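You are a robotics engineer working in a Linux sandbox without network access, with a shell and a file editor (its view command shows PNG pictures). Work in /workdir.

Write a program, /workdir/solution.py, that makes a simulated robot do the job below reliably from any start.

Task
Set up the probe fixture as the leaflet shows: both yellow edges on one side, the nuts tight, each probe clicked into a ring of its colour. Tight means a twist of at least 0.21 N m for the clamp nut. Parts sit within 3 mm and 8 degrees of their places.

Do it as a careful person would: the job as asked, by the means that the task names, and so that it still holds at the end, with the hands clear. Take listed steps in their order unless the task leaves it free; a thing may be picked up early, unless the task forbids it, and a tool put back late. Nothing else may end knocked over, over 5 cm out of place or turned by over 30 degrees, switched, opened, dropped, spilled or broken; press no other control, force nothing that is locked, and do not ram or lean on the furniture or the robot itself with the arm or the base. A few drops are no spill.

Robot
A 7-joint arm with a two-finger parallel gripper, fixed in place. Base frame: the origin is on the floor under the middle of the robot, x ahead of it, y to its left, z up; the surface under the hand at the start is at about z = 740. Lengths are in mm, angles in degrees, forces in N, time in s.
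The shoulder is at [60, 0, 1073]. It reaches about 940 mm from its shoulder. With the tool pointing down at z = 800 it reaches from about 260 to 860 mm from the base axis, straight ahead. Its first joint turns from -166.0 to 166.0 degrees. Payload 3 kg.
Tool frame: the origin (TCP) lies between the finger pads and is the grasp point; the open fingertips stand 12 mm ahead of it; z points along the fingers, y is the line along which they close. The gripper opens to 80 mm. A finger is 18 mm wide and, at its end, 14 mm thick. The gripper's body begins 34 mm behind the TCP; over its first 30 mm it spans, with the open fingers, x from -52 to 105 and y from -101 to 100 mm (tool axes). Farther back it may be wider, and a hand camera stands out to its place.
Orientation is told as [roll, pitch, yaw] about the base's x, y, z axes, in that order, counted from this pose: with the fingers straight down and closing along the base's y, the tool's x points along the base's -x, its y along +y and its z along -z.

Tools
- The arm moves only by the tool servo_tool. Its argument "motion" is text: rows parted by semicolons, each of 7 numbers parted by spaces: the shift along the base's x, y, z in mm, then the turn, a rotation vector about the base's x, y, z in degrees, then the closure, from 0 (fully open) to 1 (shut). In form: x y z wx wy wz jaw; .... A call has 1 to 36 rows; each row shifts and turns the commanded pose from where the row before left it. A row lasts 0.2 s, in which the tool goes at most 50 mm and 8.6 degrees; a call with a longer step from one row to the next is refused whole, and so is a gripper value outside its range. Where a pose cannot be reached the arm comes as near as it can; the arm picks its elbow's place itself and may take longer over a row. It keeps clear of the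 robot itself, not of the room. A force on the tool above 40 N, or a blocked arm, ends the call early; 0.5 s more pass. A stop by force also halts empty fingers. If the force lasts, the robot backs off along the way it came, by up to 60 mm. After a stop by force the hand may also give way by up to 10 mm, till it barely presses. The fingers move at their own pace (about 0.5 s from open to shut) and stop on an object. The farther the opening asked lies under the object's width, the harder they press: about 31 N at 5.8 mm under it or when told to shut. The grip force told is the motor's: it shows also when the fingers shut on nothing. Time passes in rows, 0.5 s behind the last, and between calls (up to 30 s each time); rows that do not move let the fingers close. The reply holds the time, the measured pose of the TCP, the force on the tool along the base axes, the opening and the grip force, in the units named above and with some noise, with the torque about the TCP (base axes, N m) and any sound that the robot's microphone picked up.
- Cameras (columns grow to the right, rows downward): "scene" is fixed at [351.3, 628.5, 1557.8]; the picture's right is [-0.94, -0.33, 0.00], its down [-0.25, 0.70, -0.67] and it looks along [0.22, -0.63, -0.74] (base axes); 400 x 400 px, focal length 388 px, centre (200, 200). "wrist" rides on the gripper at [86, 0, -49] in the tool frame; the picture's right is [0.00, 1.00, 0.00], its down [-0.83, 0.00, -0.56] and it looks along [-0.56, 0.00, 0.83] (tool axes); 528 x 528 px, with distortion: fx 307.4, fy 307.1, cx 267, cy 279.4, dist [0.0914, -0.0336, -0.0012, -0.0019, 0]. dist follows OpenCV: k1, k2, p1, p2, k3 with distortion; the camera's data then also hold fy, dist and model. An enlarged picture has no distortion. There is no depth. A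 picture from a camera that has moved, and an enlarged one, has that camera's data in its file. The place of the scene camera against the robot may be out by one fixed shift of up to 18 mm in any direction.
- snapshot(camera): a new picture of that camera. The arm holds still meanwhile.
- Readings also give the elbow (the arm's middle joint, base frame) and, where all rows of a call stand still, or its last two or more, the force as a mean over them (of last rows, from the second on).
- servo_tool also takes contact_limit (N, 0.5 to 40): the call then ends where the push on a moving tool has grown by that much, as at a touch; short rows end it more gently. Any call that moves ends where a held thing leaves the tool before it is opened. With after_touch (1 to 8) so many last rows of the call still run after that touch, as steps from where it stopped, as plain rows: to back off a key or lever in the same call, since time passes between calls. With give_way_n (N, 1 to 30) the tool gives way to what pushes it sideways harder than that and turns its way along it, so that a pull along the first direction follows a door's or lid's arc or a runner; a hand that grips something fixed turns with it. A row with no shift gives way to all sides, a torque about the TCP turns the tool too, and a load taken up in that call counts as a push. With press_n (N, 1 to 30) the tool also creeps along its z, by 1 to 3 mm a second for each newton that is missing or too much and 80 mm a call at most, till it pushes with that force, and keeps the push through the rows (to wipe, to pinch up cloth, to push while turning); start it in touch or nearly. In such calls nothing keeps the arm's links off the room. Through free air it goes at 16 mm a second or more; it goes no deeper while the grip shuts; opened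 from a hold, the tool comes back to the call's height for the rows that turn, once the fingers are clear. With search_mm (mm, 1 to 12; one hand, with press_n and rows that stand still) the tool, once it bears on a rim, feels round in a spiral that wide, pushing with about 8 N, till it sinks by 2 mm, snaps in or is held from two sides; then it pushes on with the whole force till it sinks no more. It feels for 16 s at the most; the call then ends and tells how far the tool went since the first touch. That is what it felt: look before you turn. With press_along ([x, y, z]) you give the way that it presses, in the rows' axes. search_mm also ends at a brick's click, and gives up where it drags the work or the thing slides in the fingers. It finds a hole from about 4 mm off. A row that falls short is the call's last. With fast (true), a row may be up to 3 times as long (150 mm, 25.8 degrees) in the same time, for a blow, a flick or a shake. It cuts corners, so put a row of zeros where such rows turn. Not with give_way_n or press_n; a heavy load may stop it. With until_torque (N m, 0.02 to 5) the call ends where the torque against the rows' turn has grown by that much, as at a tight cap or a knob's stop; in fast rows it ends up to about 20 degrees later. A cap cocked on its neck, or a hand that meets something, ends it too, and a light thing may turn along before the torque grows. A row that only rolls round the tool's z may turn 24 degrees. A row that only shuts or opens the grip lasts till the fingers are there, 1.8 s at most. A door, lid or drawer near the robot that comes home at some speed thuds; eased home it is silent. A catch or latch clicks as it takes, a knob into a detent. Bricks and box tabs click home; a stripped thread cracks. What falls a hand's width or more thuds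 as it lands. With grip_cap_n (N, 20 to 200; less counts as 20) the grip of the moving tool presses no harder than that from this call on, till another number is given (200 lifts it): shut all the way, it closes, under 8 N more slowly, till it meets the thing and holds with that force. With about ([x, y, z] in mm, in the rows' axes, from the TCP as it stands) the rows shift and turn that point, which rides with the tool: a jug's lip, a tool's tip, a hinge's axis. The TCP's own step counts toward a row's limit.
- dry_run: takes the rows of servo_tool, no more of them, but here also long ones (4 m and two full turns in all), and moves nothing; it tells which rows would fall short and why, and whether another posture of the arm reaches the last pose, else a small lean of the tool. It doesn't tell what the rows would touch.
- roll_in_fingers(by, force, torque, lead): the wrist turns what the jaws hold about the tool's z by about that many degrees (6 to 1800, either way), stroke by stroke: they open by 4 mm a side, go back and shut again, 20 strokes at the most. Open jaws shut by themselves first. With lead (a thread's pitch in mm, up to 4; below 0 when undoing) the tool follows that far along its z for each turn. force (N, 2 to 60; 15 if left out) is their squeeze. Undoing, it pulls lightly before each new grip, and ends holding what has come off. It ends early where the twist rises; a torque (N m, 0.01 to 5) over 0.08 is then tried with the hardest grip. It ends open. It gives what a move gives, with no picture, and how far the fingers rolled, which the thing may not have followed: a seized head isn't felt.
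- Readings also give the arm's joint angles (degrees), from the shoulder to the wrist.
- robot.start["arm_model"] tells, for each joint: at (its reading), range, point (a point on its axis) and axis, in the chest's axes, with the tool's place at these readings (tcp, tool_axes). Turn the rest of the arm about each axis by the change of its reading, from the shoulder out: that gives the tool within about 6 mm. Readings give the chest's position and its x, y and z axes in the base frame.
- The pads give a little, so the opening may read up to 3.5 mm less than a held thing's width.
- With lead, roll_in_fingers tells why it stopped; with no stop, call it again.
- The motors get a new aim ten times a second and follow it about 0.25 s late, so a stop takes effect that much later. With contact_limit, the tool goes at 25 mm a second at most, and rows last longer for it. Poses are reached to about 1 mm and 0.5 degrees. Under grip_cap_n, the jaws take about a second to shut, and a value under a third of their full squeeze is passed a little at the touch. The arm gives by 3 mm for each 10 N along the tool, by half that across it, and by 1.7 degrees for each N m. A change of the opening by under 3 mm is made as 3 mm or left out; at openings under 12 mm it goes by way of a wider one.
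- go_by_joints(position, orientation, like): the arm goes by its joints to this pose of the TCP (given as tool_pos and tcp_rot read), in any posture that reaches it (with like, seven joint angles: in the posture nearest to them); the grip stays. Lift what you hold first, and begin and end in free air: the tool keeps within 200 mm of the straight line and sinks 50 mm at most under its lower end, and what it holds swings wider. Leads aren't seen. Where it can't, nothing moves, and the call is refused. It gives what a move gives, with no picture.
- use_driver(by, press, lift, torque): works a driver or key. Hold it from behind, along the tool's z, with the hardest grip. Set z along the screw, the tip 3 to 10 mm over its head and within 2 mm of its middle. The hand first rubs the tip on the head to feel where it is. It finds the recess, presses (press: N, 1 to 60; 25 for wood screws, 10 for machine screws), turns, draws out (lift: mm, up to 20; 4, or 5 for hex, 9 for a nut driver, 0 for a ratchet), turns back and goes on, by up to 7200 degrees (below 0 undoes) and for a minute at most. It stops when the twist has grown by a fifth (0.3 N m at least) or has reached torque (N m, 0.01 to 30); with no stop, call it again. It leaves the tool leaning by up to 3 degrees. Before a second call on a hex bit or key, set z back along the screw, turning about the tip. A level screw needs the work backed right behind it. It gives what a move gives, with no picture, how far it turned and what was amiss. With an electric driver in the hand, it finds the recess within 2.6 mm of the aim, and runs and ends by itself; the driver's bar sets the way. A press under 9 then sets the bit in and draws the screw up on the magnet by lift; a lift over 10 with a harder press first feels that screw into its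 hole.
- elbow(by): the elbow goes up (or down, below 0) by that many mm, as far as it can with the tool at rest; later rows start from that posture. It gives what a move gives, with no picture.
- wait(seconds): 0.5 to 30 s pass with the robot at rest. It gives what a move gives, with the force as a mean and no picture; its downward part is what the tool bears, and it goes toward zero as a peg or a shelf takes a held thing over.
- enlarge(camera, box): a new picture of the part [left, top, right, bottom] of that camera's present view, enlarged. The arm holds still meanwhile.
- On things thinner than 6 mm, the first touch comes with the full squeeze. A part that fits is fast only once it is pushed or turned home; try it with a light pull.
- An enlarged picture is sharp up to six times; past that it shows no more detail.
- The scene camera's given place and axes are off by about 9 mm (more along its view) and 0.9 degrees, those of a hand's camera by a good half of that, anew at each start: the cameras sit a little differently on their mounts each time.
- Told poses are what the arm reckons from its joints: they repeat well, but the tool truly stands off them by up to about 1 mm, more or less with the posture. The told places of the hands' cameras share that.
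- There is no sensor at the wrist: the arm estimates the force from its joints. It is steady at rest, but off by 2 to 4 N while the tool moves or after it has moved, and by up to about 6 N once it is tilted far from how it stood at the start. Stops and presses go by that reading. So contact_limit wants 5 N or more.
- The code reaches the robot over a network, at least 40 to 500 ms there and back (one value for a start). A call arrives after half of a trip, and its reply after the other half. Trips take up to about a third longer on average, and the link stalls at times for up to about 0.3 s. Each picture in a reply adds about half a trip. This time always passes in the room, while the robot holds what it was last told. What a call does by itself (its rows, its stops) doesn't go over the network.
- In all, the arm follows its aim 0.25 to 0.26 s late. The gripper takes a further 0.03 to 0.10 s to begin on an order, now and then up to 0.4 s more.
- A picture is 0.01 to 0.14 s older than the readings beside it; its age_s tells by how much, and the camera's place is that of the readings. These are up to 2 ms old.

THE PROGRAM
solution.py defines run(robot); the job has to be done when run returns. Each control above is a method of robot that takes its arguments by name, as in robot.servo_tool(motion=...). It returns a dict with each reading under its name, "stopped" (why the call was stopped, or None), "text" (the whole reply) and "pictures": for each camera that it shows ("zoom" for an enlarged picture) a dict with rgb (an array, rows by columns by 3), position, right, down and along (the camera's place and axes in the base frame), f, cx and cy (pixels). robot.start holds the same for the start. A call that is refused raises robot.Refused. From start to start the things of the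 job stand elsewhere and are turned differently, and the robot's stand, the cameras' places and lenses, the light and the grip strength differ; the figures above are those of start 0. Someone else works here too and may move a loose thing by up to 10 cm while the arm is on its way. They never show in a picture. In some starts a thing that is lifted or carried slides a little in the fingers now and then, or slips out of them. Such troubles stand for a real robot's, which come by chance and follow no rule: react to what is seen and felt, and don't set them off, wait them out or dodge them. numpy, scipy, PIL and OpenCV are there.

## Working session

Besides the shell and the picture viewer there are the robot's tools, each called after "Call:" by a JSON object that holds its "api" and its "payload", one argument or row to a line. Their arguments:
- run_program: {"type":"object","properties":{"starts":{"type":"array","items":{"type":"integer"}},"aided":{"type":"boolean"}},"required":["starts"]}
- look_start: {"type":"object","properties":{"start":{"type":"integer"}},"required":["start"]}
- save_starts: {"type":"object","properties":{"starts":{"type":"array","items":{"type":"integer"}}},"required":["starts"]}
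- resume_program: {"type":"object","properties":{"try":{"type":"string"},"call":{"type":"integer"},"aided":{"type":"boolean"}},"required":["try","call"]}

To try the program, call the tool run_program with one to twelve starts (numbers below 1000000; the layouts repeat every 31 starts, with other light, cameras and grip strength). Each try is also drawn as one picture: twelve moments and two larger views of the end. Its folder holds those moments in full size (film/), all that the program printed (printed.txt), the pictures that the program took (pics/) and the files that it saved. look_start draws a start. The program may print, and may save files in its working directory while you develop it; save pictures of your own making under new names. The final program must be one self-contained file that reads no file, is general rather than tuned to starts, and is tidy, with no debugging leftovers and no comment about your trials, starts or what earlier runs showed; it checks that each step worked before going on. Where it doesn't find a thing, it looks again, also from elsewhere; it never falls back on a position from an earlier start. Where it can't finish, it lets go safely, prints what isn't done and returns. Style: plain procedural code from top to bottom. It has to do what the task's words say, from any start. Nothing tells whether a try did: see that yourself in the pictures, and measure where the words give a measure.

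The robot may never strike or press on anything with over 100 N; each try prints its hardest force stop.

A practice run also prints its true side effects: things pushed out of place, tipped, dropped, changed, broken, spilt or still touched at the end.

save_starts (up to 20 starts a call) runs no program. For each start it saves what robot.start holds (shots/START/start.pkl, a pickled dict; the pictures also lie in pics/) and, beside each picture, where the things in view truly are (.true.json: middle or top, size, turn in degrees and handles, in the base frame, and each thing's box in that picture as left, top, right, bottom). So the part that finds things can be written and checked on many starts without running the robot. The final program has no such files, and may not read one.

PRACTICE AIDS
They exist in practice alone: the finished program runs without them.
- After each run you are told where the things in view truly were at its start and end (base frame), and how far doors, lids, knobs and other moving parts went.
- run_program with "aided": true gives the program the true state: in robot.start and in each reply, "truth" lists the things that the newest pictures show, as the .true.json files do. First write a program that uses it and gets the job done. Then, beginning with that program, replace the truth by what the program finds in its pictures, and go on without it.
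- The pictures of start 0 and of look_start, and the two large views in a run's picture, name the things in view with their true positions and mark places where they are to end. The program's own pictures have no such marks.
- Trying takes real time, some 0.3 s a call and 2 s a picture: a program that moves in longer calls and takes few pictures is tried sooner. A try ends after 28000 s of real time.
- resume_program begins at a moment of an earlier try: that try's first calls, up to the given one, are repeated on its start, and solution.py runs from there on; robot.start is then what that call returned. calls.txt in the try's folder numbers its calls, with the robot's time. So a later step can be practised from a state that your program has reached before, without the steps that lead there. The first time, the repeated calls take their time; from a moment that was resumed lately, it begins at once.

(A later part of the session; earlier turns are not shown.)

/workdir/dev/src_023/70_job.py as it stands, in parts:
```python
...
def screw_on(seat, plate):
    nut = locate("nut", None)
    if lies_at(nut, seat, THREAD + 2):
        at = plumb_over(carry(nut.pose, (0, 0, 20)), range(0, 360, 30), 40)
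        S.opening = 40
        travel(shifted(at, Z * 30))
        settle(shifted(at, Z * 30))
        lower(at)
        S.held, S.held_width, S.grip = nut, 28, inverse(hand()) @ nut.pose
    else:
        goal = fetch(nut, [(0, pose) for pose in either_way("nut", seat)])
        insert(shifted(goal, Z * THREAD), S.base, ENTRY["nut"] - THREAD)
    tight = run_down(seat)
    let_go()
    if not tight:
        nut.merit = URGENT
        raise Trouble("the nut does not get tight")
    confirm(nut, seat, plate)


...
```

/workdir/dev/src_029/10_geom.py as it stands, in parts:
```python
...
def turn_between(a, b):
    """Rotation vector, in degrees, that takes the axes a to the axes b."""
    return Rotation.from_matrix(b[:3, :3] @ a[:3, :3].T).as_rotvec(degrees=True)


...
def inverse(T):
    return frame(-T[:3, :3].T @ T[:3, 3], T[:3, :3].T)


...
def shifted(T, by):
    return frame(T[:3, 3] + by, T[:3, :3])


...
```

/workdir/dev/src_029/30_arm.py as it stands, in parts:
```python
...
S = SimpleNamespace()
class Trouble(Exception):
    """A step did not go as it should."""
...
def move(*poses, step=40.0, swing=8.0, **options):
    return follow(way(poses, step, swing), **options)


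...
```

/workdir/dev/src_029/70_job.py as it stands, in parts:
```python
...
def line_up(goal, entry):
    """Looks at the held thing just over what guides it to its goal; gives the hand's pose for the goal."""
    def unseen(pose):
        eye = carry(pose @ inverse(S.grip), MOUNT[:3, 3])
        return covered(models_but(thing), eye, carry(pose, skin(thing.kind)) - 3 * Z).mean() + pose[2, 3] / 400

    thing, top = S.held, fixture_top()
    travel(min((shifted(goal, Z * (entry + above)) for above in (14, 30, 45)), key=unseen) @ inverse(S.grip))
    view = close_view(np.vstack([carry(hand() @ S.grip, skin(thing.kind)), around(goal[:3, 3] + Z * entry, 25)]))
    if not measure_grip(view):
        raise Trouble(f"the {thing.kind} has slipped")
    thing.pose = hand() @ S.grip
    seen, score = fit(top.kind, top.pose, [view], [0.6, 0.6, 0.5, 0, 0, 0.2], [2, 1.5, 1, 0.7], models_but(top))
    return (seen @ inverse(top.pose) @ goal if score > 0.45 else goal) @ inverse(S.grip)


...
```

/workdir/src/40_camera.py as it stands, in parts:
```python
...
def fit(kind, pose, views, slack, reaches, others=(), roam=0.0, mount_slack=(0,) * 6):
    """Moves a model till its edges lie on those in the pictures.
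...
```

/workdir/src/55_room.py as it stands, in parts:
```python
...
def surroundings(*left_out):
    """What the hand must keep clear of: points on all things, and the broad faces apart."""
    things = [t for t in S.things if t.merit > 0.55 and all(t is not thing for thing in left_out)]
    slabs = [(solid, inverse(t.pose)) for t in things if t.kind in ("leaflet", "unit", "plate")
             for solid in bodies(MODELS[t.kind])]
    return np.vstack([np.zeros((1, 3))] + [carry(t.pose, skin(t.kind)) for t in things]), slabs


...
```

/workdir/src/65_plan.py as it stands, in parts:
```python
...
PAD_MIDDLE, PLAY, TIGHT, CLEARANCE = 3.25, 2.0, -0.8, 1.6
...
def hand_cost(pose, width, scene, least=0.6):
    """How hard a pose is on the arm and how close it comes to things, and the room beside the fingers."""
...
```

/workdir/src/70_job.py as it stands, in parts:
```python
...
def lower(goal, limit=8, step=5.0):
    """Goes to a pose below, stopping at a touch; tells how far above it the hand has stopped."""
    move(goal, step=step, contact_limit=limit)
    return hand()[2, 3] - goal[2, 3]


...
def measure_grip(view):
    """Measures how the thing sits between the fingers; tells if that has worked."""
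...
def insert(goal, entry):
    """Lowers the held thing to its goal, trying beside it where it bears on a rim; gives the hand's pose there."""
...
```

```bash
cd /workdir && cat src/70_job.py; cat dev/log.py; cat dev/build.py; cat dev/tr.sh
```

```text
# ---------------------------------------------------------------- picking and placing

# How far above its seat a thing first meets what guides it there.
ENTRY = {"jaw": DOWEL_TOP - DECK, "unit": 20, "tube": POST_TOP - DECK, "plate": POST_TOP - PLATE_FOOT,
         "nut": POST_TOP - PLATE_TOP}
THREAD, PITCH, TWIST = 7.0, 1.25, 0.35
SOCKET_DEPTH, CLICK_FORCE = 10.0, 24.0
TRIES = 8


def close_view(points):
    return take(np.vstack([points + 8, points - 8]))


def settle(goal):
    for _ in range(3):
        miss = goal[:3, 3] - hand()[:3, 3]
        if np.hypot(*miss[:2]) < 0.4 and is_at(goal, 1.5, 0.5):
            break
        move(shifted(goal, -0.1 * unit(miss)), step=3, swing=1)


def lower(goal, limit=8, step=5.0):
    """Goes to a pose below, stopping at a touch; tells how far above it the hand has stopped."""
    move(goal, step=step, contact_limit=limit)
    return hand()[2, 3] - goal[2, 3]


def rise(by):
    move(shifted(hand(), Z * by), step=15)


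def holds():
    return S.held is not None and -4.5 < S.reading["gripper_width"] - S.held_width < 2.5


def pick(thing, plan):
    S.opening = min(plan.width + 2 * PLAY + np.clip(plan.spare - 1, 2 * TIGHT, 8), FULL_OPENING)
    back = standoff(plan.hand, S.opening)
    travel(shifted(plan.hand, back))
    view = close_view(carry(plan.source, skin(thing.kind)))
    pose, score = max((fit(thing.kind, plan.source, [view], [3, 3, 0.2, 0.3, 0.3, 4], [2.5, 1.5, 1, 0.7],
                           models_but(thing), roam) for roam in (0, 6)), key=lambda item: item[1])
    S.failed_poses.append(plan.hand)
    if score < 0.45:
        raise Trouble(f"the {thing.kind} is no longer where it was")
    goal = pose @ inverse(plan.source) @ plan.hand
    if thing.kind in ROUND and abs(pose[2, 2]) > 0.9:
        goal = shifted(plan.hand, carry(pose, MIDDLES[thing.kind]) - carry(plan.source, MIDDLES[thing.kind]))
    goal[2, 3] += np.clip(CLEARANCE - headroom(carry(goal, corners(finger_solids(S.opening)))), 0, 1.5)
    thing.pose = pose
    settle(shifted(goal, back))
    if lower(goal) > 2.0:
        move(shifted(goal, back), step=15)
        survey(*search_plan(middle_of(thing))[0])
        raise Trouble(f"the fingers met something beside the {thing.kind}")
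    miss = carry(inverse(hand()), goal[:3, 3]) * [1, 0, 1]
    S.held, S.held_width, S.grip = thing, plan.width, shifted(inverse(plan.hand) @ plan.source, miss)
    set_fingers(0)
    if holds():
        rise(30)
    if not holds():
        raise Trouble(f"the fingers did not keep the {thing.kind}")
    S.failed_poses.pop()


def measure_grip(view):
    """Measures how the thing sits between the fingers; tells if that has worked."""
    kind, at = S.held.kind, hand_in(view)
    ways = np.kron(np.eye(2), at[:3, :3]) @ np.diag([2, 0.15, 2, 0.6, 4, 0.3])
    best = (0.0, 0.0, None)
    for slide, swing, roam in [(0, 0, 0), (3.5, 0, 0), *product((0, 7, 14), (0, 8, -8, 18, -18, 30, -30), [8])]:
        guess = shifted(at, -Z * slide) @ frame(axes=turn(Y * swing)) @ S.grip
        guess = shifted(guess, at[:3, 1] * at[2, 1] * slide)
        pose, score = fit(kind, guess, [view], ways, [2, 1.2, 0.8, 0.5], roam=roam)
        doubt = np.linalg.norm(turn_between(at @ S.grip, pose)) / 400 + slide / 400
        best = max(best, (score - doubt, score, pose), key=lambda item: item[0])
        if best[0] > 0.9:
            break
    if best[1] > 0.5:
        S.grip = inverse(at) @ best[2]
    return best[1] > 0.5 and holds()


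def let_go():
    thing, S.held = S.held, None
    if thing:
        thing.pose = hand() @ S.grip
        width = max(S.reading["gripper_width"], S.held_width)
        spare = gap(finger_solids(width, PLAY), hand(), surroundings(thing), 9)
        set_fingers(width + 2 * PLAY + np.clip(spare - 1, 0, 6))
    move(shifted(hand(), standoff(hand(), S.opening)), step=15)


def put_down(goal):
    travel(shifted(goal, Z * 20) @ inverse(S.grip))
    measure_grip(close_view(carry(hand() @ S.grip, skin(S.held.kind))))
    at = goal @ inverse(S.grip)
    at[2, 3] += max(CLEARANCE - headroom(carry(at, corners(finger_solids(S.held_width)))), 0)
    lower(at, step=3)
    let_go()


def find_again(thing):
    """Seeks a thing that has got away, and makes it the next of its kind to be dealt with."""
    forget(thing)
    locate(thing.kind, thing.colour, middle_of(thing), stock(thing.kind, thing.colour)).merit = URGENT


def carry_over(thing, plan):
    pick(thing, plan)
    put_down(plan.goal)
    if not examine(thing):
        find_again(thing)
        raise Trouble(f"the {thing.kind} does not lie as it was put down")


def make_room(thing):
    """Clears away a neighbour that keeps the hand from a thing; tells if there was one."""
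    for other in blockers(thing):
        if not examine(other):
            return True
        plan = best_move(other, other.pose, ways_aside(other))
        if np.isfinite(plan.cost):
            carry_over(other, plan)
            return True
    return False


def shove(thing):
    """Sweeps a thing that no grasp reaches into the open; tells if there was a way to."""
    cost, at, shift = way_to_shove(thing)
    if np.isinf(cost):
        return False
    S.opening, S.failed_poses = 0, S.failed_poses + [at]
    travel(shifted(at, standoff(at, 0)))
    lower(at, step=3)
    move(shifted(hand(), shift), step=4, contact_limit=14)
    let_go()
    find_again(thing)
    return True


def fetch(thing, goals):
    """Gets a thing into the hand in a grasp that suits one of the goals, and gives that goal."""
    good_enough, spares = 3.2, stock(thing.kind, thing.colour, SURE, [thing] + S.shunned)
    for _ in range(6):
        if sum(np.linalg.norm(failed[:3, 3] - middle_of(thing)) < 40 for failed in S.failed_poses) > 3:
            S.failed_poses = []
            break
        plan = best_move(thing, thing.pose, goals, to_mount=True)
        detour = by_way_of_table(thing, goals) if plan.cost > good_enough else plan
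        if detour.cost < plan.cost:
            carry_over(thing, detour)
            good_enough = 6
        elif np.isfinite(plan.cost):
            pick(thing, plan)
            return plan.goal
        elif spares or not make_room(thing):
            break
    if spares or not shove(thing):
        S.shunned.append(thing)
    raise Trouble(f"the hand cannot get at the {thing.kind}")


def fixture_top():
    return next((thing for thing in S.things if thing.kind == "plate" and not thing.loose), S.base)


def follow_fixture(roam):
    """Looks where the fixture stands now, as the work may push it a little, and notes that for all its parts."""
    top = fixture_top()
    view = take(carry(top.pose, 1.1 * corners(MODELS[top.kind][:1])))
    seen, score = fit(top.kind, top.pose, [view], [3, 3, 0.3, 0, 0, 1.5], [2.5, 2, 1.5, 1], models_but(top), roam)
    if score > 0.55:
        change = shifted(seen, Z * (top.pose[2, 3] - seen[2, 3])) @ inverse(top.pose)
        for thing in S.things:
            if thing is S.base or thing.kind in MIDDLES and not thing.loose:
                thing.pose = change @ thing.pose


def line_up(goal, entry):
    """Looks at the held thing just over what guides it to its goal; gives the hand's pose for the goal."""
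    def unseen(pose):
        eye = carry(pose @ inverse(S.grip), MOUNT[:3, 3])
        return covered(models_but(thing), eye, carry(pose, skin(thing.kind)) - 3 * Z).mean() + pose[2, 3] / 400

    thing, top, grip_before = S.held, fixture_top(), S.grip
    travel(min((shifted(goal, Z * (entry + above)) for above in (14, 30, 45)), key=unseen) @ inverse(S.grip))
    view = close_view(np.vstack([carry(hand() @ S.grip, skin(thing.kind)), around(goal[:3, 3] + Z * entry, 25)]))
    if not measure_grip(view) or (np.linalg.norm(turn_between(grip_before, S.grip)) > 10 and np.isinf(
            hand_cost(shifted(goal, 3 * Z) @ inverse(S.grip), S.held_width, surroundings(thing), TIGHT)[0])):
        raise Trouble(f"the {thing.kind} has slipped")
    thing.pose = hand() @ S.grip
    seen, score = fit(top.kind, top.pose, [view], [0.6, 0.6, 0.5, 0, 0, 0.2], [2, 1.5, 1, 0.7], models_but(top))
    return (seen @ inverse(top.pose) @ goal if score > 0.45 else goal) @ inverse(S.grip)


def sink(at, entry):
    """Lowers the held thing towards a pose for as long as it yields; tells if it has got there."""
    over = shifted(at, Z * (entry + 3))
    move(raised(hand(), over[2, 3]), over, step=5, swing=2)
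    settle(over)
    left, before = entry + 3, np.inf
    while 1.5 < left < before - 1:
        entered = left < entry - 4
        before, stage = left, -2 if entered else entry - 6
        left = stage + lower(shifted(at, Z * stage), step=3.5 if entered else 1.5)
        if entered and left > max(before - 1, 2):
            stay(2, press_n=8, search_mm=2, press_along=[0, 0, -1])
            left = hand()[2, 3] - at[2, 3]
    return left < max(2, entry / 8) and holds()


def insert(goal, entry):
    """Lowers the held thing to its goal, trying beside it where it bears on a rim; gives the hand's pose there."""
    for reach in (0, 1.5, 2.7):
        at = line_up(goal, entry)
        for aside in [0 * X] + [turn(Z * yaw) @ X * reach for yaw in range(0, 360, 60) if reach]:
            if holds() and sink(shifted(at, aside), entry):
                return frame((*hand()[:2, 3], at[2, 3]), at[:3, :3])
        move(raised(hand(), at[2, 3] + entry + 14), step=8)
    S.failed_poses.append(at)
    raise Trouble(f"the {S.held.kind} does not go in")


def as_it_lies(thing, seat):
    return min(either_way(thing.kind, seat), key=lambda pose: np.linalg.norm(turn_between(thing.pose, pose)))


def lies_at(thing, seat, above=2.3):
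    """Whether a thing is known to be in its seat, or no higher over it than told."""
    seat = as_it_lies(thing, seat)
    off = middle_of(thing) - carry(seat, MIDDLES[thing.kind])
    askew = max(angle(thing.pose[:3, k], seat[:3, k]) for k in ([2] if thing.kind in ROUND else [0, 2]))
    return np.hypot(*off[:2]) < 4 and -5 < off[2] < above and askew < 6


def confirm(thing, place):
    """Looks whether a thing sits at its place on the base; if not, it is the next to be dealt with again."""
    size = np.linalg.norm(skin(thing.kind) - MIDDLES[thing.kind], axis=1).max()
    view = look(middle_of(thing), size + 15, 170 + size, 32, subject=thing)
    follow_fixture(5)
    seat = as_it_lies(thing, S.base.pose @ place)
    terms = [view], [0.6, 0.6, 3, 2, 2, 1], [3, 2, 1.2, 0.8], models_but(thing)
    pose, score = max((fit(thing.kind, shifted(seat, Z * up), *terms) for up in (0, 4, 8, 12)), key=lambda item: item[1])
    rivals = [twin for twin in twins(thing.kind, pose) if not sunken(thing.kind, twin)]
    thing.pose = max([pose] + rivals, key=lambda each: judged(thing.kind, each, *terms)[0])
    if score < 0.5 or not lies_at(thing, seat):
        thing.merit = URGENT
        raise Trouble(f"the {thing.kind} does not sit in its place")
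    thing.pose, thing.loose, thing.merit = seat, False, 1.0
    S.things = [other for other in S.things if not (other.loose and all_mounted(other.kind))]


def mount(kind, place):
    thing, seat = locate(kind, None), S.base.pose @ place
    if not lies_at(thing, seat):
        insert(fetch(thing, [(0, pose) for pose in either_way(kind, seat)]), ENTRY[kind])
        let_go()
    confirm(thing, place)


def hover(place, yaws, opening):
    """Brings the fingers plumb over a place, at the easiest of some yaws; gives their pose at the place."""
    scene = surroundings(*[thing for thing in S.things if thing.loose])
    poses = [frame(place, attitude(bearing(S.base.pose[:3, 0]) + yaw)) for yaw in yaws]
    at = min(poses, key=lambda pose: hand_cost(shifted(pose, Z * 3), opening, scene)[0])
    S.opening = opening
    travel(shifted(at, Z * 30))
    settle(shifted(at, Z * 30))
    return at


def run_down(nut, seat):
    """Turns a nut down its post till the twist rises; tells if it has."""
    place = np.array([*nut.pose[:2, 3], seat[2, 3] + 18.5])
    if lower(hover(place, range(0, 360, 30), 42)) > 3:
        return False
    for _ in range(7):
        settle(frame(place, attitude(yaw_and_lean(hand(), 0)[0])))
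        reply = keep(S.robot.roll_in_fingers(by=900, force=15, torque=TWIST, lead=PITCH))
        S.opening = reply["gripper_width"]
        if reply["stopped"]:
            return "twist" in reply["stopped"]
    return False


def screw_on(place):
    nut, seat = locate("nut", None), S.base.pose @ place
    if not lies_at(nut, seat, THREAD + 3):
        goal = fetch(nut, [(0, pose) for pose in either_way("nut", seat)])
        insert(shifted(goal, Z * THREAD), ENTRY["nut"] - THREAD)
        let_go()
    nut.merit = URGENT
    tight = run_down(nut, seat)
    rise(40)
    if not tight:
        raise Trouble("the nut does not get tight")
    nut.pose = seat
    confirm(nut, place)


def snaps(at, force=CLICK_FORCE):
    """Pushes firmly down to a pose; tells if something was heard to snap home."""
    return "snap" in move(shifted(at, -Z * 9), step=2, contact_limit=force)["text"]


def press_home(seat):
    at = hover(carry(seat, (0, 0, PROBE_LENGTH + 12)), (90, -90), 0)
    if lower(shifted(at, Z * SOCKET_DEPTH)) < 4 and not snaps(at):
        snaps(at, CLICK_FORCE + 6)
    rise(35)


def plug(colour, place):
    probe, seat, home = locate("probe", colour), S.base.pose @ place, False
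    if not lies_at(probe, seat, SOCKET_DEPTH + 4):
        goal = fetch(probe, [(up / 8, shifted(pose, Z * up))
                             for pose in either_way("probe", seat) for up in (0, 4, 7, SOCKET_DEPTH)])
        up = goal[2, 3] - seat[2, 3]
        at = insert(shifted(goal, Z * (SOCKET_DEPTH - up)), PIN_LENGTH - SOCKET_DEPTH)
        at = shifted(at, Z * (up - SOCKET_DEPTH))
        home = up < 1 and snaps(at)
        lower(at, step=3)
        let_go()
    if not home:
        press_home(seat)
    probe.pose = seat
    confirm(probe, place)


def set_down():
    """Puts down on the table whatever is still between the fingers, and opens them."""
    if not S.held:
        return
    rise(30)
    if S.opening == 0 and S.reading["gripper_width"] > 1:
        put_down(way_to_unload())
    else:
        let_go()


def recover():
    """Frees the hand, finds what it held, and looks whether the fixture has been pushed."""
    thing = S.held
    if thing:
        set_down()
        find_again(thing)
    if S.things:
        look(carry(fixture_top().pose, Z * 10), 110, 290, 16)
        follow_fixture(20)


def attempt(step, *arguments):
    """Takes a step, and takes it anew after a mishap."""
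    S.shunned, S.failed_poses = [], []
    for tries in range(TRIES):
        try:
            if tries:
                recover()
            return step(*arguments)
        except (Trouble, S.robot.Refused) as mishap:
            reason = str(mishap)
    raise Trouble(reason)


def begin(robot):
    start = robot.start
    S.robot, S.reading, S.reading_offset, S.opening = robot, start, np.zeros(6), FULL_OPENING
    S.lens, S.mount_error, S.told_ahead = start["pictures"]["wrist"], np.eye(4), 0.0
    S.shoulder = np.add(start["arm_model"]["point"][1], start["chest position"])
    S.table, S.signatures, S.things, S.held, S.duds, S.lights = 740.0, {}, [], None, [], []


def get_bearings():
    S.things, S.mount_error = [], np.eye(4)
    S.base, overview = find_base()
    find_leaflet([overview] + calibrate(S.base, overview))
    take_stock()


def build(todo):
    """Takes the leaflet's steps in their order, striking each from the list."""
    attempt(get_bearings)
    for side in SIDES:
        attempt(mount, "jaw", flat_frame(side * DOWEL_X, 0, DECK, 90 + 90 * side))
    todo.pop(0)
    attempt(mount, "unit", frame(Z * DECK))
    todo.pop(0)
    for side in SIDES:
        attempt(mount, "tube", frame((side * POST_X, 0, DECK)))
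    todo.pop(0)
    attempt(mount, "plate", frame(Z * PLATE_FOOT))
    todo.pop(0)
    for side in SIDES:
        attempt(screw_on, frame((side * POST_X, 0, PLATE_TOP)))
    todo.pop(0)
    for colour, x, y in RINGS:
        attempt(plug, colour, frame((x, y, PLATE_TOP - PIN_LENGTH)))
        todo.pop(0)


def withdraw():
    """Sets down whatever is still held, and takes the hand well clear."""
    try:
        set_down()
    except (Trouble, S.robot.Refused):
        if holds():
            lower(shifted(hand(), Z * (S.table - hand()[2, 3])))
        let_go()
    move(raised(hand(), S.table + 260))


def run(robot):
    todo = ["jaws", "unit", "tubes", "plate", "nuts"] + [f"{colour} probe" for colour, _, _ in RINGS]
    begin(robot)
    try:
        build(todo)
    except Trouble as trouble:
        print(f"Not done: {', '.join(todo)}; {trouble}.")
    withdraw()
import pickle,time,sys,traceback
from PIL import Image
np.set_printoptions(suppress=True,precision=2,linewidth=200)
LOG=open('log.txt','w') if __name__!='offline' else sys.stdout
DV=SimpleNamespace(n=0,views=[],truth={},t0=time.time())
def L(*a):
    print(f'[{DV.n}]',*a,file=LOG); LOG.flush()
def loc(T):
    b=getattr(S,'base',None)
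    Q=inverse(b.pose)@T if b else T
    return f'{Q[:3,3].round(1)} z{Q[:3,2].round(3)} yaw{bearing(Q[:3,0]):.1f}'
class Spy:
    def __init__(s,r): s.r=r; s.start=r.start; s.Refused=r.Refused
    def __getattr__(s,name):
        f=getattr(s.r,name)
        def call(**k):
            r=f(**k); DV.n+=1
            o={a:b for a,b in k.items() if a!='motion'}
            if name=='go_by_joints': L('   joints',k['like'],r['joint angles'],r['stopped'])
            elif name=='enlarge': DV.raw=r['pictures']['zoom']['rgb']
            elif name=='dry_run':
                if 'short' in r['text']: L('   dry',r['text'][:300])
            elif o or r.get('stopped') or 'sound' in r['text'] or 'hear' in r['text']:
                std=('t:','tool_pos','tcp_rot','contact_force','ft_torque','gripper_width','finger_force','joint angles','elbow','chest','joints allow')
                extra=' | '.join(l for l in r['text'].split('\n') if l and not l.startswith(std))
                L('  ',name,o,'z',r['tool_pos'][2],'F',r['contact_force'],'w',r['gripper_width'],extra[:400])
            return r
        return call
def wrap(name,after):
    f=globals()[name]
    def g(*a,**k):
        try: r=f(*a,**k)
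        except (Trouble,S.robot.Refused) as e:
            if not getattr(e,'told',0): L('TROUBLE in',name,e,'hand',loc(hand()),S.reading['joint angles']); e.told=1
            raise
        after(r,*a,**k); return r
    globals()[name]=g
def _take(v,*a,**k):
    v.raw=DV.raw; v.n=DV.n; DV.views=DV.views[-2:]+[v]
    pickle.dump({**vars(v),'image':cv2.imencode('.png',v.raw)[1],'raw':None},open(f'v{v.n:04d}.pkl','wb'))
wrap('take',_take)
def overlay(v,items,name):
    im=cv2.resize(v.raw,None,fx=1.5,fy=1.5,interpolation=cv2.INTER_CUBIC); eye=camera(v)[:3,3]
    for kind,pose in items:
        p,_=visible_edges(MODELS[kind],carry(inverse(pose),eye),.6 if kind in MIDDLES else 2)
        for q in np.round((project(v,carry(pose,p))+.5)*1.5-.5).astype(int):
            if 0<=q[0]<792 and 0<=q[1]<792: im[q[1],q[0]]=(0,255,0)
    Image.fromarray(im).save(f'o{v.n:03d}_{name}.jpg',quality=90)
def allthings(): return [(t.kind,t.pose) for t in S.things if t.kind!='leaflet']
def _fit(r,kind,pose,views,*a,**k):
    who=sys._getframe(2).f_code.co_name
    if who in('judged','guess_mounts','fit_base_and_camera','calibrate','find_base','find_board','<listcomp>') or who=='measure_grip' and r[1]<.3: return
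    if who=='examine': L(' board',(r[0][:3,3]-pose[:3,3]).round(1),round(r[1],2)); return
    if who=='line_up': L(' guide',kind,(r[0][:3,3]-pose[:3,3]).round(2),round(r[1],2)); overlay(views[0],[(kind,r[0]),(S.held.kind,S.held.pose)],'insert'); return
    if who=='<genexpr>': who='confirm'
    m=MIDDLES.get(kind,(0,0,0)); d=carry(r[0],m)-carry(pose,m); w=turn_between(pose,r[0])
    if who=='measure_grip': R=hand()[:3,:3]; d=d@R; w=w@R
    L(' fit',who,kind,round(r[1],2),'d',d.round(2),'w',w.round(1)); overlay(views[0],[(kind,r[0])],who)
wrap('fit',_fit)
wrap('calibrate',lambda r,b,o:L('calibrate',b.pose[:3,3].round(1),round(bearing(b.pose[:3,0]),2),S.mount_error[:3,3].round(1)))
wrap('find_leaflet',lambda r,v:L('leaflet',loc(S.things[-1].pose)))
def _survey(r,*a,**k):
    L('survey',carry(inverse(S.base.pose),a[0]).round(),*a[1:],' '.join(f'{t.colour or t.kind}:{100*t.merit:.0f}' for t in S.things if t.loose)); overlay(DV.views[-1],allthings(),'survey')
wrap('survey',_survey)
def _ex(r,t):
    L('examine',t.kind,t.colour,r,round(t.merit,2),loc(t.pose))
    for v in DV.views[-2:]: overlay(v,allthings()+[(t.kind,t.pose)],'examine')
wrap('examine',_ex)
_pick=pick
def pick(thing,plan):
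    L('pick',thing.kind,'cost',round(plan.cost,2),'w',plan.width,'spare',round(plan.spare,1),'hand',loc(plan.hand),'-> ',loc(plan.goal@inverse(plan.source)@plan.hand))
    return _pick(thing,plan)
wrap('pick',lambda r,*a:L(' picked w',S.reading['gripper_width'],'F',S.reading['contact_force'],S.reading['finger_force']))
wrap('settle',lambda r,g:L(' settle',(hand()[:3,3]-g[:3,3]).round(2),turn_between(g,hand()).round(2)))
wrap('sink',lambda r,a,e:L(' sink',r,'left',round(hand()[2,3]-a[2,3],1),'off',(hand()[:2,3]-a[:2,3]).round(2)))
wrap('insert',lambda r,g,*a:L(' inserted, left',round((hand()@S.grip)[2,3]-g[2,3],2)))
wrap('confirm',lambda r,t,s:L(' confirmed',t.kind,loc(t.pose),'cpu',round(time.process_time()),'real',round(time.time()-DV.t0),'t',S.reading['t']))
for n in ('travel','fetch','mount','locate','line_up','put_down','look','screw_on','plug','set_down','get_bearings','recover','hover'): wrap(n,lambda *a,**k:None)
def dump(name='state.pkl'):
    pickle.dump({k:v for k,v in vars(S).items() if k not in('robot','signatures')},open(name,'wb'))
_attempt=attempt
def attempt(step,*a):
    r=_attempt(step,*a); dump(f's{DV.n:04d}.pkl'); L('== done',a[0] if a and isinstance(a[0],str) else 'nut' if a else 'bearings'); return r
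def resume(robot,path):
    import os
    vars(S).update(pickle.load(open(path,'rb'))); S.robot=Spy(robot); S.signatures={}; S.reading=robot.start; S.opening=globals().get('OPENING',S.opening)
    DV.n=int(os.path.basename(path)[1:5])

_run=run
def run(robot):
    try: _run(Spy(robot)); L('END')
    except Exception: L(traceback.format_exc()); print(traceback.format_exc()[-600:])
    dump('end.pkl'); import resource; L('memory',resource.getrusage(resource.RUSAGE_SELF).ru_maxrss//1000)
import sys,glob
mods=sorted(glob.glob('/workdir/src/*.py'))
s=''.join(open(m).read() for m in mods)
for extra in sys.argv[1:]: s+='\n\n'+open(extra).read()
open('/workdir/solution.py','w').write(s)
compile(s,'solution.py','exec')
print(len(s.splitlines()),'lines')
for d in runs/$1_start*; do echo "== $d: $(grep -c '== done' $d/log.txt) steps, $(tail -n 1 $d/log.txt | cut -c1-60) $(cat $d/printed.txt)"; grep -E "TROUBLE|sink False|examine .* False|Traceback|Error|left the tool|thud" $d/log.txt | sed -E 's/ hand \[.*//; s/; the commanded.*//; s/ z\[.*//' | cut -c1-130; done
```

```bash
cd /workdir && for s in 1 16 7; do echo == $s; grep -nE "above 40|force on the tool|40 N" runs/032_start$s/log.txt | cut -c1-330 | head -5; done; cat dev/f.sh; cat dev/ed.py
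```

```text
== 1
20:[55]    servo_tool {'contact_limit': 8} z 753.5 F [0.3, 0.6, 2.8] w 19.8 stopped in row 7: the force on the tool changed by as much as was asked; the commanded pose now lies on the row's line, as far along as the tool got
58:[106]    servo_tool {'contact_limit': 8} z 770.9 F [0.8, -0.1, 1.2] w 73.8 stopped in row 3: the force on the tool changed by as much as was asked; the commanded pose now lies on the row's line, as far along as the tool got
103:[159]    servo_tool {'contact_limit': 8} z 912.2 F [-0.2, -0.6, 3.0] w 16.2 stopped in row 7: the force on the tool changed by as much as was asked; the commanded pose now lies on the row's line, as far along as the tool got
105:[161]    servo_tool {'contact_limit': 8} z 818.7 F [0.9, 2.7, 3.3] w 16.2 stopped in row 27: the force on the tool changed by as much as was asked; the commanded pose now lies on the row's line, as far along as the tool got
126:[189]    servo_tool {'contact_limit': 8} z 893.4 F [-0.2, 1.7, 0.3] w 16.2 stopped in row 5: the force on the tool changed by as much as was asked; the commanded pose now lies on the row's line, as far along as the tool got
== 16
129:[236]    servo_tool {'contact_limit': 8} z 901.2 F [0.8, 2.4, 0.4] w 16.6 stopped in row 6: the force on the tool changed by as much as was asked; the commanded pose now lies on the row's line, as far along as the tool got
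130:[237]    servo_tool {'contact_limit': 8} z 900.7 F [-0.1, 0.8, -0.4] w 16.6 stopped in row 3: the force on the tool changed by as much as was asked; the commanded pose now lies on the row's line, as far along as the tool got
173:[294]    servo_tool {'contact_limit': 8} z 858.8 F [-1.5, 2.2, -0.2] w 56.0 stopped in row 6: the force on the tool changed by as much as was asked; the commanded pose now lies on the row's line, as far along as the tool got
174:[295]    servo_tool {'contact_limit': 8} z 858.5 F [-2.9, 3.4, -1.2] w 56.0 stopped in row 4: the force on the tool changed by as much as was asked; the commanded pose now lies on the row's line, as far along as the tool got
180:[303]    servo_tool {'contact_limit': 8} z 840.1 F [-1.3, 1.7, 0.5] w 56.0 stopped in row 7: the force on the tool changed by as much as was asked; the commanded pose now lies on the row's line, as far along as the tool got
== 7
24:[59]    servo_tool {'contact_limit': 8} z 771.6 F [0.6, 1.4, 2.6] w 73.8 stopped in row 3: the force on the tool changed by as much as was asked; the commanded pose now lies on the row's line, as far along as the tool got
46:[86]    servo_tool {'contact_limit': 8} z 771.8 F [0.6, -2.0, 1.6] w 73.8 stopped in row 3: the force on the tool changed by as much as was asked; the commanded pose now lies on the row's line, as far along as the tool got
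92:[140]    servo_tool {'contact_limit': 8} z 900.8 F [1.1, -1.6, 0.9] w 17.1 stopped in row 6: the force on the tool changed by as much as was asked; the commanded pose now lies on the row's line, as far along as the tool got
138:[203]    servo_tool {'contact_limit': 8} z 833.9 F [-1.5, 0.3, 3.0] w 56.0 stopped in row 7: the force on the tool changed by as much as was asked; the commanded pose now lies on the row's line, as far along as the tool got
199:[292]    servo_tool {'contact_limit': 8} z 859.4 F [-0.8, 1.1, 2.6] w 26.9 stopped in row 2: the force on the tool changed by as much as was asked; the commanded pose now lies on the row's line, as far along as the tool got
awk -F'[][]' -v a=$2 -v b=$3 '$2>=a && $2<=b' runs/$1/log.txt | sed -E 's/: the force on the tool changed.*/ TOUCH/; s/; the commanded pose.*//' | cut -c1-${4:-220}
def sub(path,a,b,cnt=1):
    path='/workdir/src/'+path if not path.startswith('dev') else '/workdir/'+path
    s=open(path).read(); assert a in s,(path,a); open(path,'w').write(s.replace(a,b,cnt))
def between(path,a,b,new):
    path='/workdir/src/'+path if not path.startswith('dev') else '/workdir/'+path
    s=open(path).read(); i=s.index(a); j=s.index(b,i) if b else len(s); open(path,'w').write(s[:i]+new+s[j:])
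```

```bash
cd /workdir && for s in 1 16 7; do echo == $s; grep -E "stopped in row" runs/032_start$s/log.txt | grep -v "changed by as much" | cut -c1-300 | head -4; done
```

```text
== 1
[225]    servo_tool {} z 878.2 F [-0.3, 1.5, 0.4] w 0.0 stopped in row 10: the held thing left the tool; the commanded pose is now the measured one
[264]    servo_tool {'press_n': 8, 'search_mm': 2, 'press_along': [0, 0, -1]} z 831.4 F [-0.5, 1.3, 2.2] w 55.8 mean force: [-0.68, 2.39, 6.84] | the tool went since the first touch: [0.4, 0.7, -10.2] | stopped in row 2: it sank and bears again, or is held from two sides; the commanded pose is now t
[440]    servo_tool {} z 906.1 F [3.1, 1.7, 1.0] w 0.0 stopped in row 4: the held thing left the tool; the commanded pose is now the measured one
[856]    servo_tool {'contact_limit': 30.0} z 871.8 F [-2.5, 0.7, 7.6] w 0.0 stops so far: 1, the hardest at 42 N | stopped in row 6: the force on the tool passed its limit at 42 N (the readings are from after the stop); the commanded pose is now the measured one
== 16
[106]    servo_tool {} z 858.9 F [-0.1, 1.4, -0.7] w 0.0 heard: thud | stopped in row 5: the held thing left the tool; the commanded pose is now the measured one
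[139]    servo_tool {} z 900.1 F [0.1, 1.5, -0.3] w 0.0 heard: thud | stopped in row 5: the held thing left the tool; the commanded pose is now the measured one
[305]    servo_tool {'press_n': 8, 'search_mm': 2, 'press_along': [0, 0, -1]} z 835.0 F [1.1, 0.6, -0.9] w 56.0 mean force: [-2.76, 0.94, 4.72] | the tool went since the first touch: [-1.4, -0.3, 0.3] | stopped in row 2: it sank and bears again, or is held from two sides; the commanded pose is now t
[702]    servo_tool {'contact_limit': 8} z 755.8 F [-1.1, 1.2, -0.9] w 24.6 stops so far: 1, the hardest at 40 N | stopped in row 8: the force on the tool passed its limit at 40 N (the readings are from after the stop); the commanded pose is now the measured one
== 7
[379]    servo_tool {'contact_limit': 8} z 762.4 F [1.0, -0.8, 2.3] w 16.4 stops so far: 1, the hardest at 40 N | stopped in row 9: the force on the tool passed its limit at 40 N (the readings are from after the stop); the commanded pose is now the measured one
```

```bash
cd /workdir && python - <<'E'
import sys; sys.path.insert(0,'dev'); from ed import *
sub('70_job.py','def lower(goal, limit=8, step=5.0):','def lower(goal, step=3.0):')
sub('70_job.py','move(goal, step=step, contact_limit=limit)','move(goal, step=step, contact_limit=8)')
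sub('70_job.py','lower(at, step=3)','lower(at)',5)
sub('70_job.py','''    pose, score = max((fit(thing.kind, shifted(seat, Z * up), *terms) for up in (0, 4, 8, 12)), key=lambda item: item[1])
''','''    fits = [fit(thing.kind, shifted(seat, Z * up), *terms) for up in (0, 4, 8, 12)]
    pose, score = max(fits, key=lambda item: item[1])
''')
sub('70_job.py','''    if not measure_grip(view) or (np.linalg.norm(turn_between(grip_before, S.grip)) > 10 and np.isinf(
            hand_cost(shifted(goal, 3 * Z) @ inverse(S.grip), S.held_width, surroundings(thing), TIGHT)[0])):
        raise Trouble(f"the {thing.kind} has slipped")
''','''    if not measure_grip(view):
        raise Trouble(f"the {thing.kind} has slipped")
    cost, _ = hand_cost(shifted(goal, 3 * Z) @ inverse(S.grip), S.held_width, surroundings(thing), TIGHT)
    if np.isinf(cost) and np.linalg.norm(turn_between(grip_before, S.grip)) > 10:
        raise Trouble(f"the {thing.kind} has swung round in the fingers")
''')
E
grep -n "lower(" src/*.py; awk 'length>120{print FILENAME": "FNR}' src/*.py
python - <<'E'
s=open('/workdir/dev/log.py').read()
s=s.replace("    if who in('judged','guess_mounts','fit_base_and_camera','calibrate','find_base','find_board','<listcomp>')","    if who=='<listcomp>' and sys._getframe(3).f_code.co_name=='confirm': who='confirm'\n    if who in('judged','guess_mounts','fit_base_and_camera','calibrate','find_base','find_board','<listcomp>')")
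open('/workdir/dev/log.py','w').write(s)
E
python --version; python dev/build.py dev/log.py; cp -r src dev/src_033
```

```text
src/70_job.py:25:def lower(goal, step=3.0):
src/70_job.py:55:    if lower(goal) > 2.0:
src/70_job.py:102:    lower(at)
src/70_job.py:139:    lower(at)
src/70_job.py:212:        left = stage + lower(shifted(at, Z * stage), step=3.5 if entered else 1.5)
src/70_job.py:283:    if lower(hover(place, range(0, 360, 30), 42)) > 3:
src/70_job.py:316:    if lower(shifted(at, Z * SOCKET_DEPTH)) < 4 and not snaps(at):
src/70_job.py:330:        lower(at)
src/70_job.py:415:            lower(shifted(hand(), Z * (S.table - hand()[2, 3])))
Python 3.13.15
2060 lines
```

Call:
{"api": "run_program", "payload": {
  "starts": [9,24,13,15,20,26],
  "aided": true
}}

```text
start 9: the program ran to its end; ended at 1714 s after 808 calls; force stops 0; side effects: none; picture: runs/033_start9/film.png
truly, at the start (base frame, mm): nest jaw middle [705.0, -119.0, 758.0], turned -138.0 degrees; spacer tube middle [839.0, -183.0, 775.0], turned 31.0 degrees; nest jaw middle [603.0, -120.0, 757.0], turned 24.0 degrees; spacer tube middle [874.0, -271.0, 775.0], turned 127.0 degrees; master unit middle [654.0, -237.0, 777.0], turned -139.0 degrees; probe plate middle [771.0, -297.0, 765.0], turned -135.0 degrees; clamp nut middle [295.0, -827.0, 756.0], turned 145.0 degrees; clamp nut middle [333.0, -672.0, 756.0], turned -62.0 degrees; brown probe middle [207.0, -671.0, 754.0], turned 144.0 degrees; black probe middle [267.0, -494.0, 749.0], turned 53.0 degrees; grey probe middle [215.0, -631.0, 754.0], turned -87.0 degrees; brown probe middle [172.0, -710.0, 754.0], turned -16.0 degrees; black probe middle [361.0, -720.0, 754.0], turned -35.0 degrees;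 grey probe middle [245.0, -604.0, 754.0], turned 11.0 degrees; red probe middle [222.0, -712.0, 754.0], turned 72.0 degrees; blue probe middle [152.0, -616.0, 754.0], turned -64.0 degrees
truly, at the end (base frame, mm): nest jaw middle [490.0, -386.0, 764.0], turned 45.0 degrees; spacer tube middle [517.0, -359.0, 789.0], turned 121.0 degrees; nest jaw middle [422.0, -454.0, 764.0], turned -135.0 degrees; spacer tube middle [396.0, -481.0, 789.0], turned -115.0 degrees; master unit middle [456.0, -420.0, 783.0], turned -135.0 degrees; probe plate middle [456.0, -420.0, 829.0], turned -135.0 degrees; clamp nut middle [517.0, -359.0, 842.0], turned -124.0 degrees; clamp nut middle [395.0, -481.0, 842.0], turned 10.0 degrees; brown probe middle [420.0, -431.0, 837.0], turned 150.0 degrees; black probe middle [479.0, -397.0, 837.0], turned 165.0 degrees; grey probe middle [492.0, -410.0, 837.0], turned -91.0 degrees; brown probe middle [467.0, -384.0, 837.0], turned 166.0 degrees; black probe middle [432.0, -444.0, 837.0], turned -179.0 degrees; grey probe middle [445.0, -456.0, 837.0], turned -73.0 degrees; red probe middle [446.0, -411.0, 837.0], turned -30.0 degrees; blue probe middle [466.0, -430.0, 837.0], turned -30.0 degrees

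start 24: the program ran to its end; ended at 1750 s after 887 calls; force stops 0; side effects: none; picture: runs/033_start24/film.png
truly, at the start (base frame, mm): nest jaw middle [570.0, 279.0, 758.0], turned 92.0 degrees; spacer tube middle [650.0, 390.0, 783.0], turned -31.0 degrees; nest jaw middle [472.0, 370.0, 750.0], turned 43.0 degrees; spacer tube middle [654.0, 276.0, 783.0], turned -165.0 degrees; master unit middle [615.0, 213.0, 777.0], turned -2.0 degrees; probe plate middle [755.0, 285.0, 765.0], turned -90.0 degrees; clamp nut middle [794.0, -415.0, 756.0], turned 127.0 degrees; clamp nut middle [786.0, -217.0, 756.0], turned -30.0 degrees; brown probe middle [606.0, -396.0, 754.0], turned -35.0 degrees; black probe middle [534.0, -248.0, 754.0], turned 107.0 degrees; grey probe middle [562.0, -406.0, 754.0], turned 92.0 degrees; brown probe middle [604.0, -427.0, 754.0], turned 63.0 degrees; black probe middle [665.0, -437.0, 754.0], turned -16.0 degrees; grey probe middle [638.0, -388.0, 754.0], turned -38.0 degrees; red probe middle [668.0, -368.0, 754.0], turned 71.0 degrees; blue probe middle [640.0, -333.0, 754.0], turned 92.0 degrees
truly, at the end (base frame, mm): nest jaw middle [620.0, 22.0, 764.0], turned 90.0 degrees; spacer tube middle [620.0, 61.0, 789.0], turned 95.0 degrees; nest jaw middle [620.0, -73.0, 764.0], turned -90.0 degrees; spacer tube middle [620.0, -111.0, 789.0], turned -96.0 degrees; master unit middle [620.0, -25.0, 783.0], turned -90.0 degrees; probe plate middle [621.0, -24.0, 829.0], turned -90.0 degrees; clamp nut middle [620.0, 61.0, 842.0], turned -87.0 degrees; clamp nut middle [620.0, -111.0, 842.0], turned 110.0 degrees; brown probe middle [603.0, 9.0, 837.0], turned -111.0 degrees; black probe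 middle [621.0, -57.0, 837.0], turned -135.0 degrees; grey probe middle [639.0, 9.0, 837.0], turned -45.0 degrees; brown probe middle [603.0, -57.0, 837.0], turned -165.0 degrees; black probe middle [621.0, 9.0, 837.0], turned -151.0 degrees; grey probe middle [639.0, -57.0, 837.0], turned 137.0 degrees; red probe middle [607.0, -24.0, 837.0], turned -15.0 degrees; blue probe middle [635.0, -24.0, 837.0], turned 15.0 degrees

start 13: the program ran to its end; ended at 1682 s after 760 calls; force stops 0; side effects: none; picture: runs/033_start13/film.png
truly, at the start (base frame, mm): nest jaw middle [534.0, 486.0, 758.0], turned 106.0 degrees; spacer tube middle [701.0, 460.0, 783.0], turned -145.0 degrees; nest jaw middle [492.0, 402.0, 754.0], turned 157.0 degrees; spacer tube middle [670.0, 550.0, 783.0], turned -67.0 degrees; master unit middle [658.0, 331.0, 777.0], turned -21.0 degrees; probe plate middle [755.0, 435.0, 765.0], turned -90.0 degrees; clamp nut middle [822.0, -227.0, 753.0], turned -78.0 degrees; clamp nut middle [716.0, -57.0, 752.0], turned -130.0 degrees; brown probe middle [675.0, -285.0, 754.0], turned 70.0 degrees; black probe middle [603.0, -62.0, 754.0], turned 21.0 degrees; grey probe middle [656.0, -240.0, 754.0], turned -31.0 degrees; brown probe middle [543.0, -220.0, 754.0], turned 5.0 degrees; black probe middle [797.0, -175.0, 754.0], turned 72.0 degrees; grey probe middle [558.0, -153.0, 754.0], turned -34.0 degrees; red probe middle [596.0, -217.0, 754.0], turned -45.0 degrees; blue probe middle [592.0, -252.0, 754.0], turned 49.0 degrees
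truly, at the end (base frame, mm): nest jaw middle [620.0, 173.0, 764.0], turned 90.0 degrees; spacer tube middle [620.0, 211.0, 789.0], turned 125.0 degrees; nest jaw middle [620.0, 77.0, 764.0], turned -90.0 degrees; spacer tube middle [620.0, 39.0, 789.0], turned -98.0 degrees; master unit middle [620.0, 125.0, 783.0], turned -90.0 degrees; probe plate middle [620.0, 125.0, 829.0], turned -90.0 degrees; clamp nut middle [620.0, 39.0, 842.0], turned 164.0 degrees; clamp nut middle [619.0, 211.0, 842.0], turned 145.0 degrees; brown probe middle [602.0, 158.0, 837.0], turned -120.0 degrees; black probe middle [620.0, 92.0, 837.0], turned -161.0 degrees; grey probe middle [638.0, 158.0, 837.0], turned -75.0 degrees; brown probe middle [602.0, 92.0, 837.0], turned -119.0 degrees; black probe middle [620.0, 158.0, 837.0], turned -120.0 degrees; grey probe middle [638.0, 92.0, 837.0], turned -1.0 degrees; red probe middle [606.0, 125.0, 837.0], turned -15.0 degrees; blue probe middle [634.0, 125.0, 837.0], turned 15.0 degrees

start 15: the program ran to its end; ended at 1783 s after 764 calls; force stops 0; side effects: none; picture: runs/033_start15/film.png
truly, at the start (base frame, mm): nest jaw middle [558.0, 374.0, 758.0], turned -16.0 degrees; spacer tube middle [744.0, 443.0, 748.0], turned 178.0 degrees; nest jaw middle [593.0, 295.0, 758.0], turned -87.0 degrees; spacer tube middle [657.0, 302.0, 783.0], turned 134.0 degrees; master unit middle [657.0, 211.0, 777.0], turned -96.0 degrees; probe plate middle [766.0, 285.0, 765.0], turned -90.0 degrees; clamp nut middle [785.0, -466.0, 751.0], turned 5.0 degrees; clamp nut middle [721.0, -262.0, 756.0], turned -46.0 degrees; brown probe middle [579.0, -346.0, 754.0], turned 93.0 degrees; black probe middle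 [474.0, -172.0, 746.0], turned 24.0 degrees; grey probe middle [556.0, -313.0, 754.0], turned -34.0 degrees; brown probe middle [548.0, -372.0, 754.0], turned 59.0 degrees; black probe middle [676.0, -360.0, 754.0], turned 15.0 degrees; grey probe middle [638.0, -391.0, 754.0], turned 103.0 degrees; red probe middle [602.0, -320.0, 754.0], turned 36.0 degrees; fixture base middle [620.0, -25.0, 794.0], turned -90.0 degrees
truly, at the end (base frame, mm): nest jaw middle [619.0, -73.0, 764.0], turned -90.0 degrees; spacer tube middle [619.0, -111.0, 789.0], turned -23.0 degrees; nest jaw middle [619.0, 23.0, 764.0], turned 90.0 degrees; spacer tube middle [619.0, 61.0, 789.0], turned 20.0 degrees; master unit middle [619.0, -25.0, 783.0], turned -90.0 degrees; probe plate middle [619.0, -24.0, 829.0], turned -90.0 degrees; clamp nut middle [619.0, 61.0, 842.0], turned 178.0 degrees; clamp nut middle [619.0, -111.0, 842.0], turned 171.0 degrees; brown probe middle [602.0, 9.0, 837.0], turned -151.0 degrees; black probe middle [620.0, 9.0, 837.0], turned -135.0 degrees; grey probe middle [638.0, 9.0, 837.0], turned 8.0 degrees; brown probe middle [601.0, -57.0, 837.0], turned -165.0 degrees; black probe middle [619.0, -57.0, 837.0], turned -165.0 degrees; grey probe middle [637.0, -57.0, 837.0], turned -44.0 degrees; red probe middle [606.0, -24.0, 837.0], turned 16.0 degrees; blue probe middle [633.0, -24.0, 837.0], turned 6.0 degrees

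start 20: the program ran to its end; ended at 1860 s after 813 calls; force stops 0; side effects: none; picture: runs/033_start20/film.png
truly, at the start (base frame, mm): nest jaw middle [473.0, 407.0, 750.0], turned 68.0 degrees; spacer tube middle [627.0, 410.0, 783.0], turned -102.0 degrees; nest jaw middle [485.0, 297.0, 750.0], turned -145.0 degrees; spacer tube middle [635.0, 373.0, 783.0], turned -156.0 degrees; master unit middle [641.0, 277.0, 777.0], turned 119.0 degrees; probe plate middle [764.0, 381.0, 765.0], turned -90.0 degrees; clamp nut middle [749.0, -296.0, 756.0], turned 175.0 degrees; clamp nut middle [657.0, -156.0, 752.0], turned -63.0 degrees; brown probe middle [563.0, -274.0, 754.0], turned 30.0 degrees; black probe middle [592.0, -165.0, 754.0], turned 23.0 degrees; grey probe middle [675.0, -302.0, 754.0], turned 69.0 degrees; brown probe middle [588.0, -368.0, 754.0], turned -25.0 degrees; black probe middle [784.0, -333.0, 754.0], turned -77.0 degrees; grey probe middle [610.0, -284.0, 754.0], turned 39.0 degrees; red probe middle [558.0, -368.0, 754.0], turned -23.0 degrees; blue probe middle [563.0, -336.0, 754.0], turned 63.0 degrees
truly, at the end (base frame, mm): nest jaw middle [619.0, -24.0, 764.0], turned -91.0 degrees; spacer tube middle [618.0, -62.0, 789.0], turned -85.0 degrees; nest jaw middle [619.0, 71.0, 764.0], turned 89.0 degrees; spacer tube middle [620.0, 110.0, 789.0], turned -37.0 degrees; master unit middle [619.0, 24.0, 783.0], turned 89.0 degrees; probe plate middle [619.0, 24.0, 829.0], turned -91.0 degrees; clamp nut middle [620.0, 110.0, 842.0], turned -57.0 degrees; clamp nut middle [618.0, -62.0, 842.0], turned -120.0 degrees; brown probe middle [601.0, -9.0, 837.0], turned -121.0 degrees; black probe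 middle [619.0, -9.0, 837.0], turned -165.0 degrees; grey probe middle [638.0, 57.0, 837.0], turned -29.0 degrees; brown probe middle [602.0, 57.0, 837.0], turned -121.0 degrees; black probe middle [620.0, 57.0, 837.0], turned -136.0 degrees; grey probe middle [637.0, -9.0, 837.0], turned 15.0 degrees; red probe middle [605.0, 24.0, 837.0], turned 11.0 degrees; blue probe middle [633.0, 24.0, 837.0], turned 15.0 degrees

start 26: the program ran to its end; ended at 1744 s after 754 calls; force stops 0; side effects: none; picture: runs/033_start26/film.png
truly, at the start (base frame, mm): nest jaw middle [211.0, 555.0, 754.0], turned 4.0 degrees; spacer tube middle [222.0, 784.0, 748.0], turned -136.0 degrees; nest jaw middle [306.0, 613.0, 758.0], turned -49.0 degrees; spacer tube middle [145.0, 600.0, 748.0], turned -45.0 degrees; master unit middle [388.0, 588.0, 777.0], turned 28.0 degrees; probe plate middle [403.0, 735.0, 765.0], turned -45.0 degrees; clamp nut middle [774.0, 265.0, 756.0], turned -11.0 degrees; clamp nut middle [827.0, 359.0, 756.0], turned -149.0 degrees; brown probe middle [807.0, 214.0, 754.0], turned 59.0 degrees; black probe middle [615.0, 199.0, 754.0], turned 67.0 degrees; grey probe middle [836.0, 160.0, 754.0], turned 150.0 degrees; brown probe middle [711.0, 170.0, 754.0], turned 114.0 degrees; black probe middle [846.0, 201.0, 754.0], turned 100.0 degrees; grey probe middle [762.0, 159.0, 754.0], turned 123.0 degrees; red probe middle [794.0, 137.0, 754.0], turned 55.0 degrees; blue probe middle [722.0, 136.0, 754.0], turned 58.0 degrees
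truly, at the end (base frame, mm): nest jaw middle [561.0, 387.0, 764.0], turned -45.0 degrees; spacer tube middle [588.0, 359.0, 789.0], turned 143.0 degrees; nest jaw middle [494.0, 454.0, 764.0], turned 135.0 degrees; spacer tube middle [466.0, 481.0, 789.0], turned -67.0 degrees; master unit middle [527.0, 421.0, 783.0], turned -45.0 degrees; probe plate middle [526.0, 421.0, 829.0], turned -45.0 degrees; clamp nut middle [466.0, 482.0, 842.0], turned 177.0 degrees; clamp nut middle [587.0, 360.0, 842.0], turned 101.0 degrees; brown probe middle [490.0, 432.0, 837.0], turned -120.0 degrees; black probe middle [550.0, 398.0, 837.0], turned -94.0 degrees; grey probe middle [516.0, 457.0, 837.0], turned 30.0 degrees; brown probe middle [537.0, 385.0, 837.0], turned -75.0 degrees; black probe middle [503.0, 445.0, 837.0], turned -120.0 degrees; grey probe middle [562.0, 410.0, 837.0], turned 0.0 degrees; red probe middle [516.0, 411.0, 837.0], turned -150.0 degrees; blue probe middle [536.0, 431.0, 837.0], turned -46.0 degrees
```

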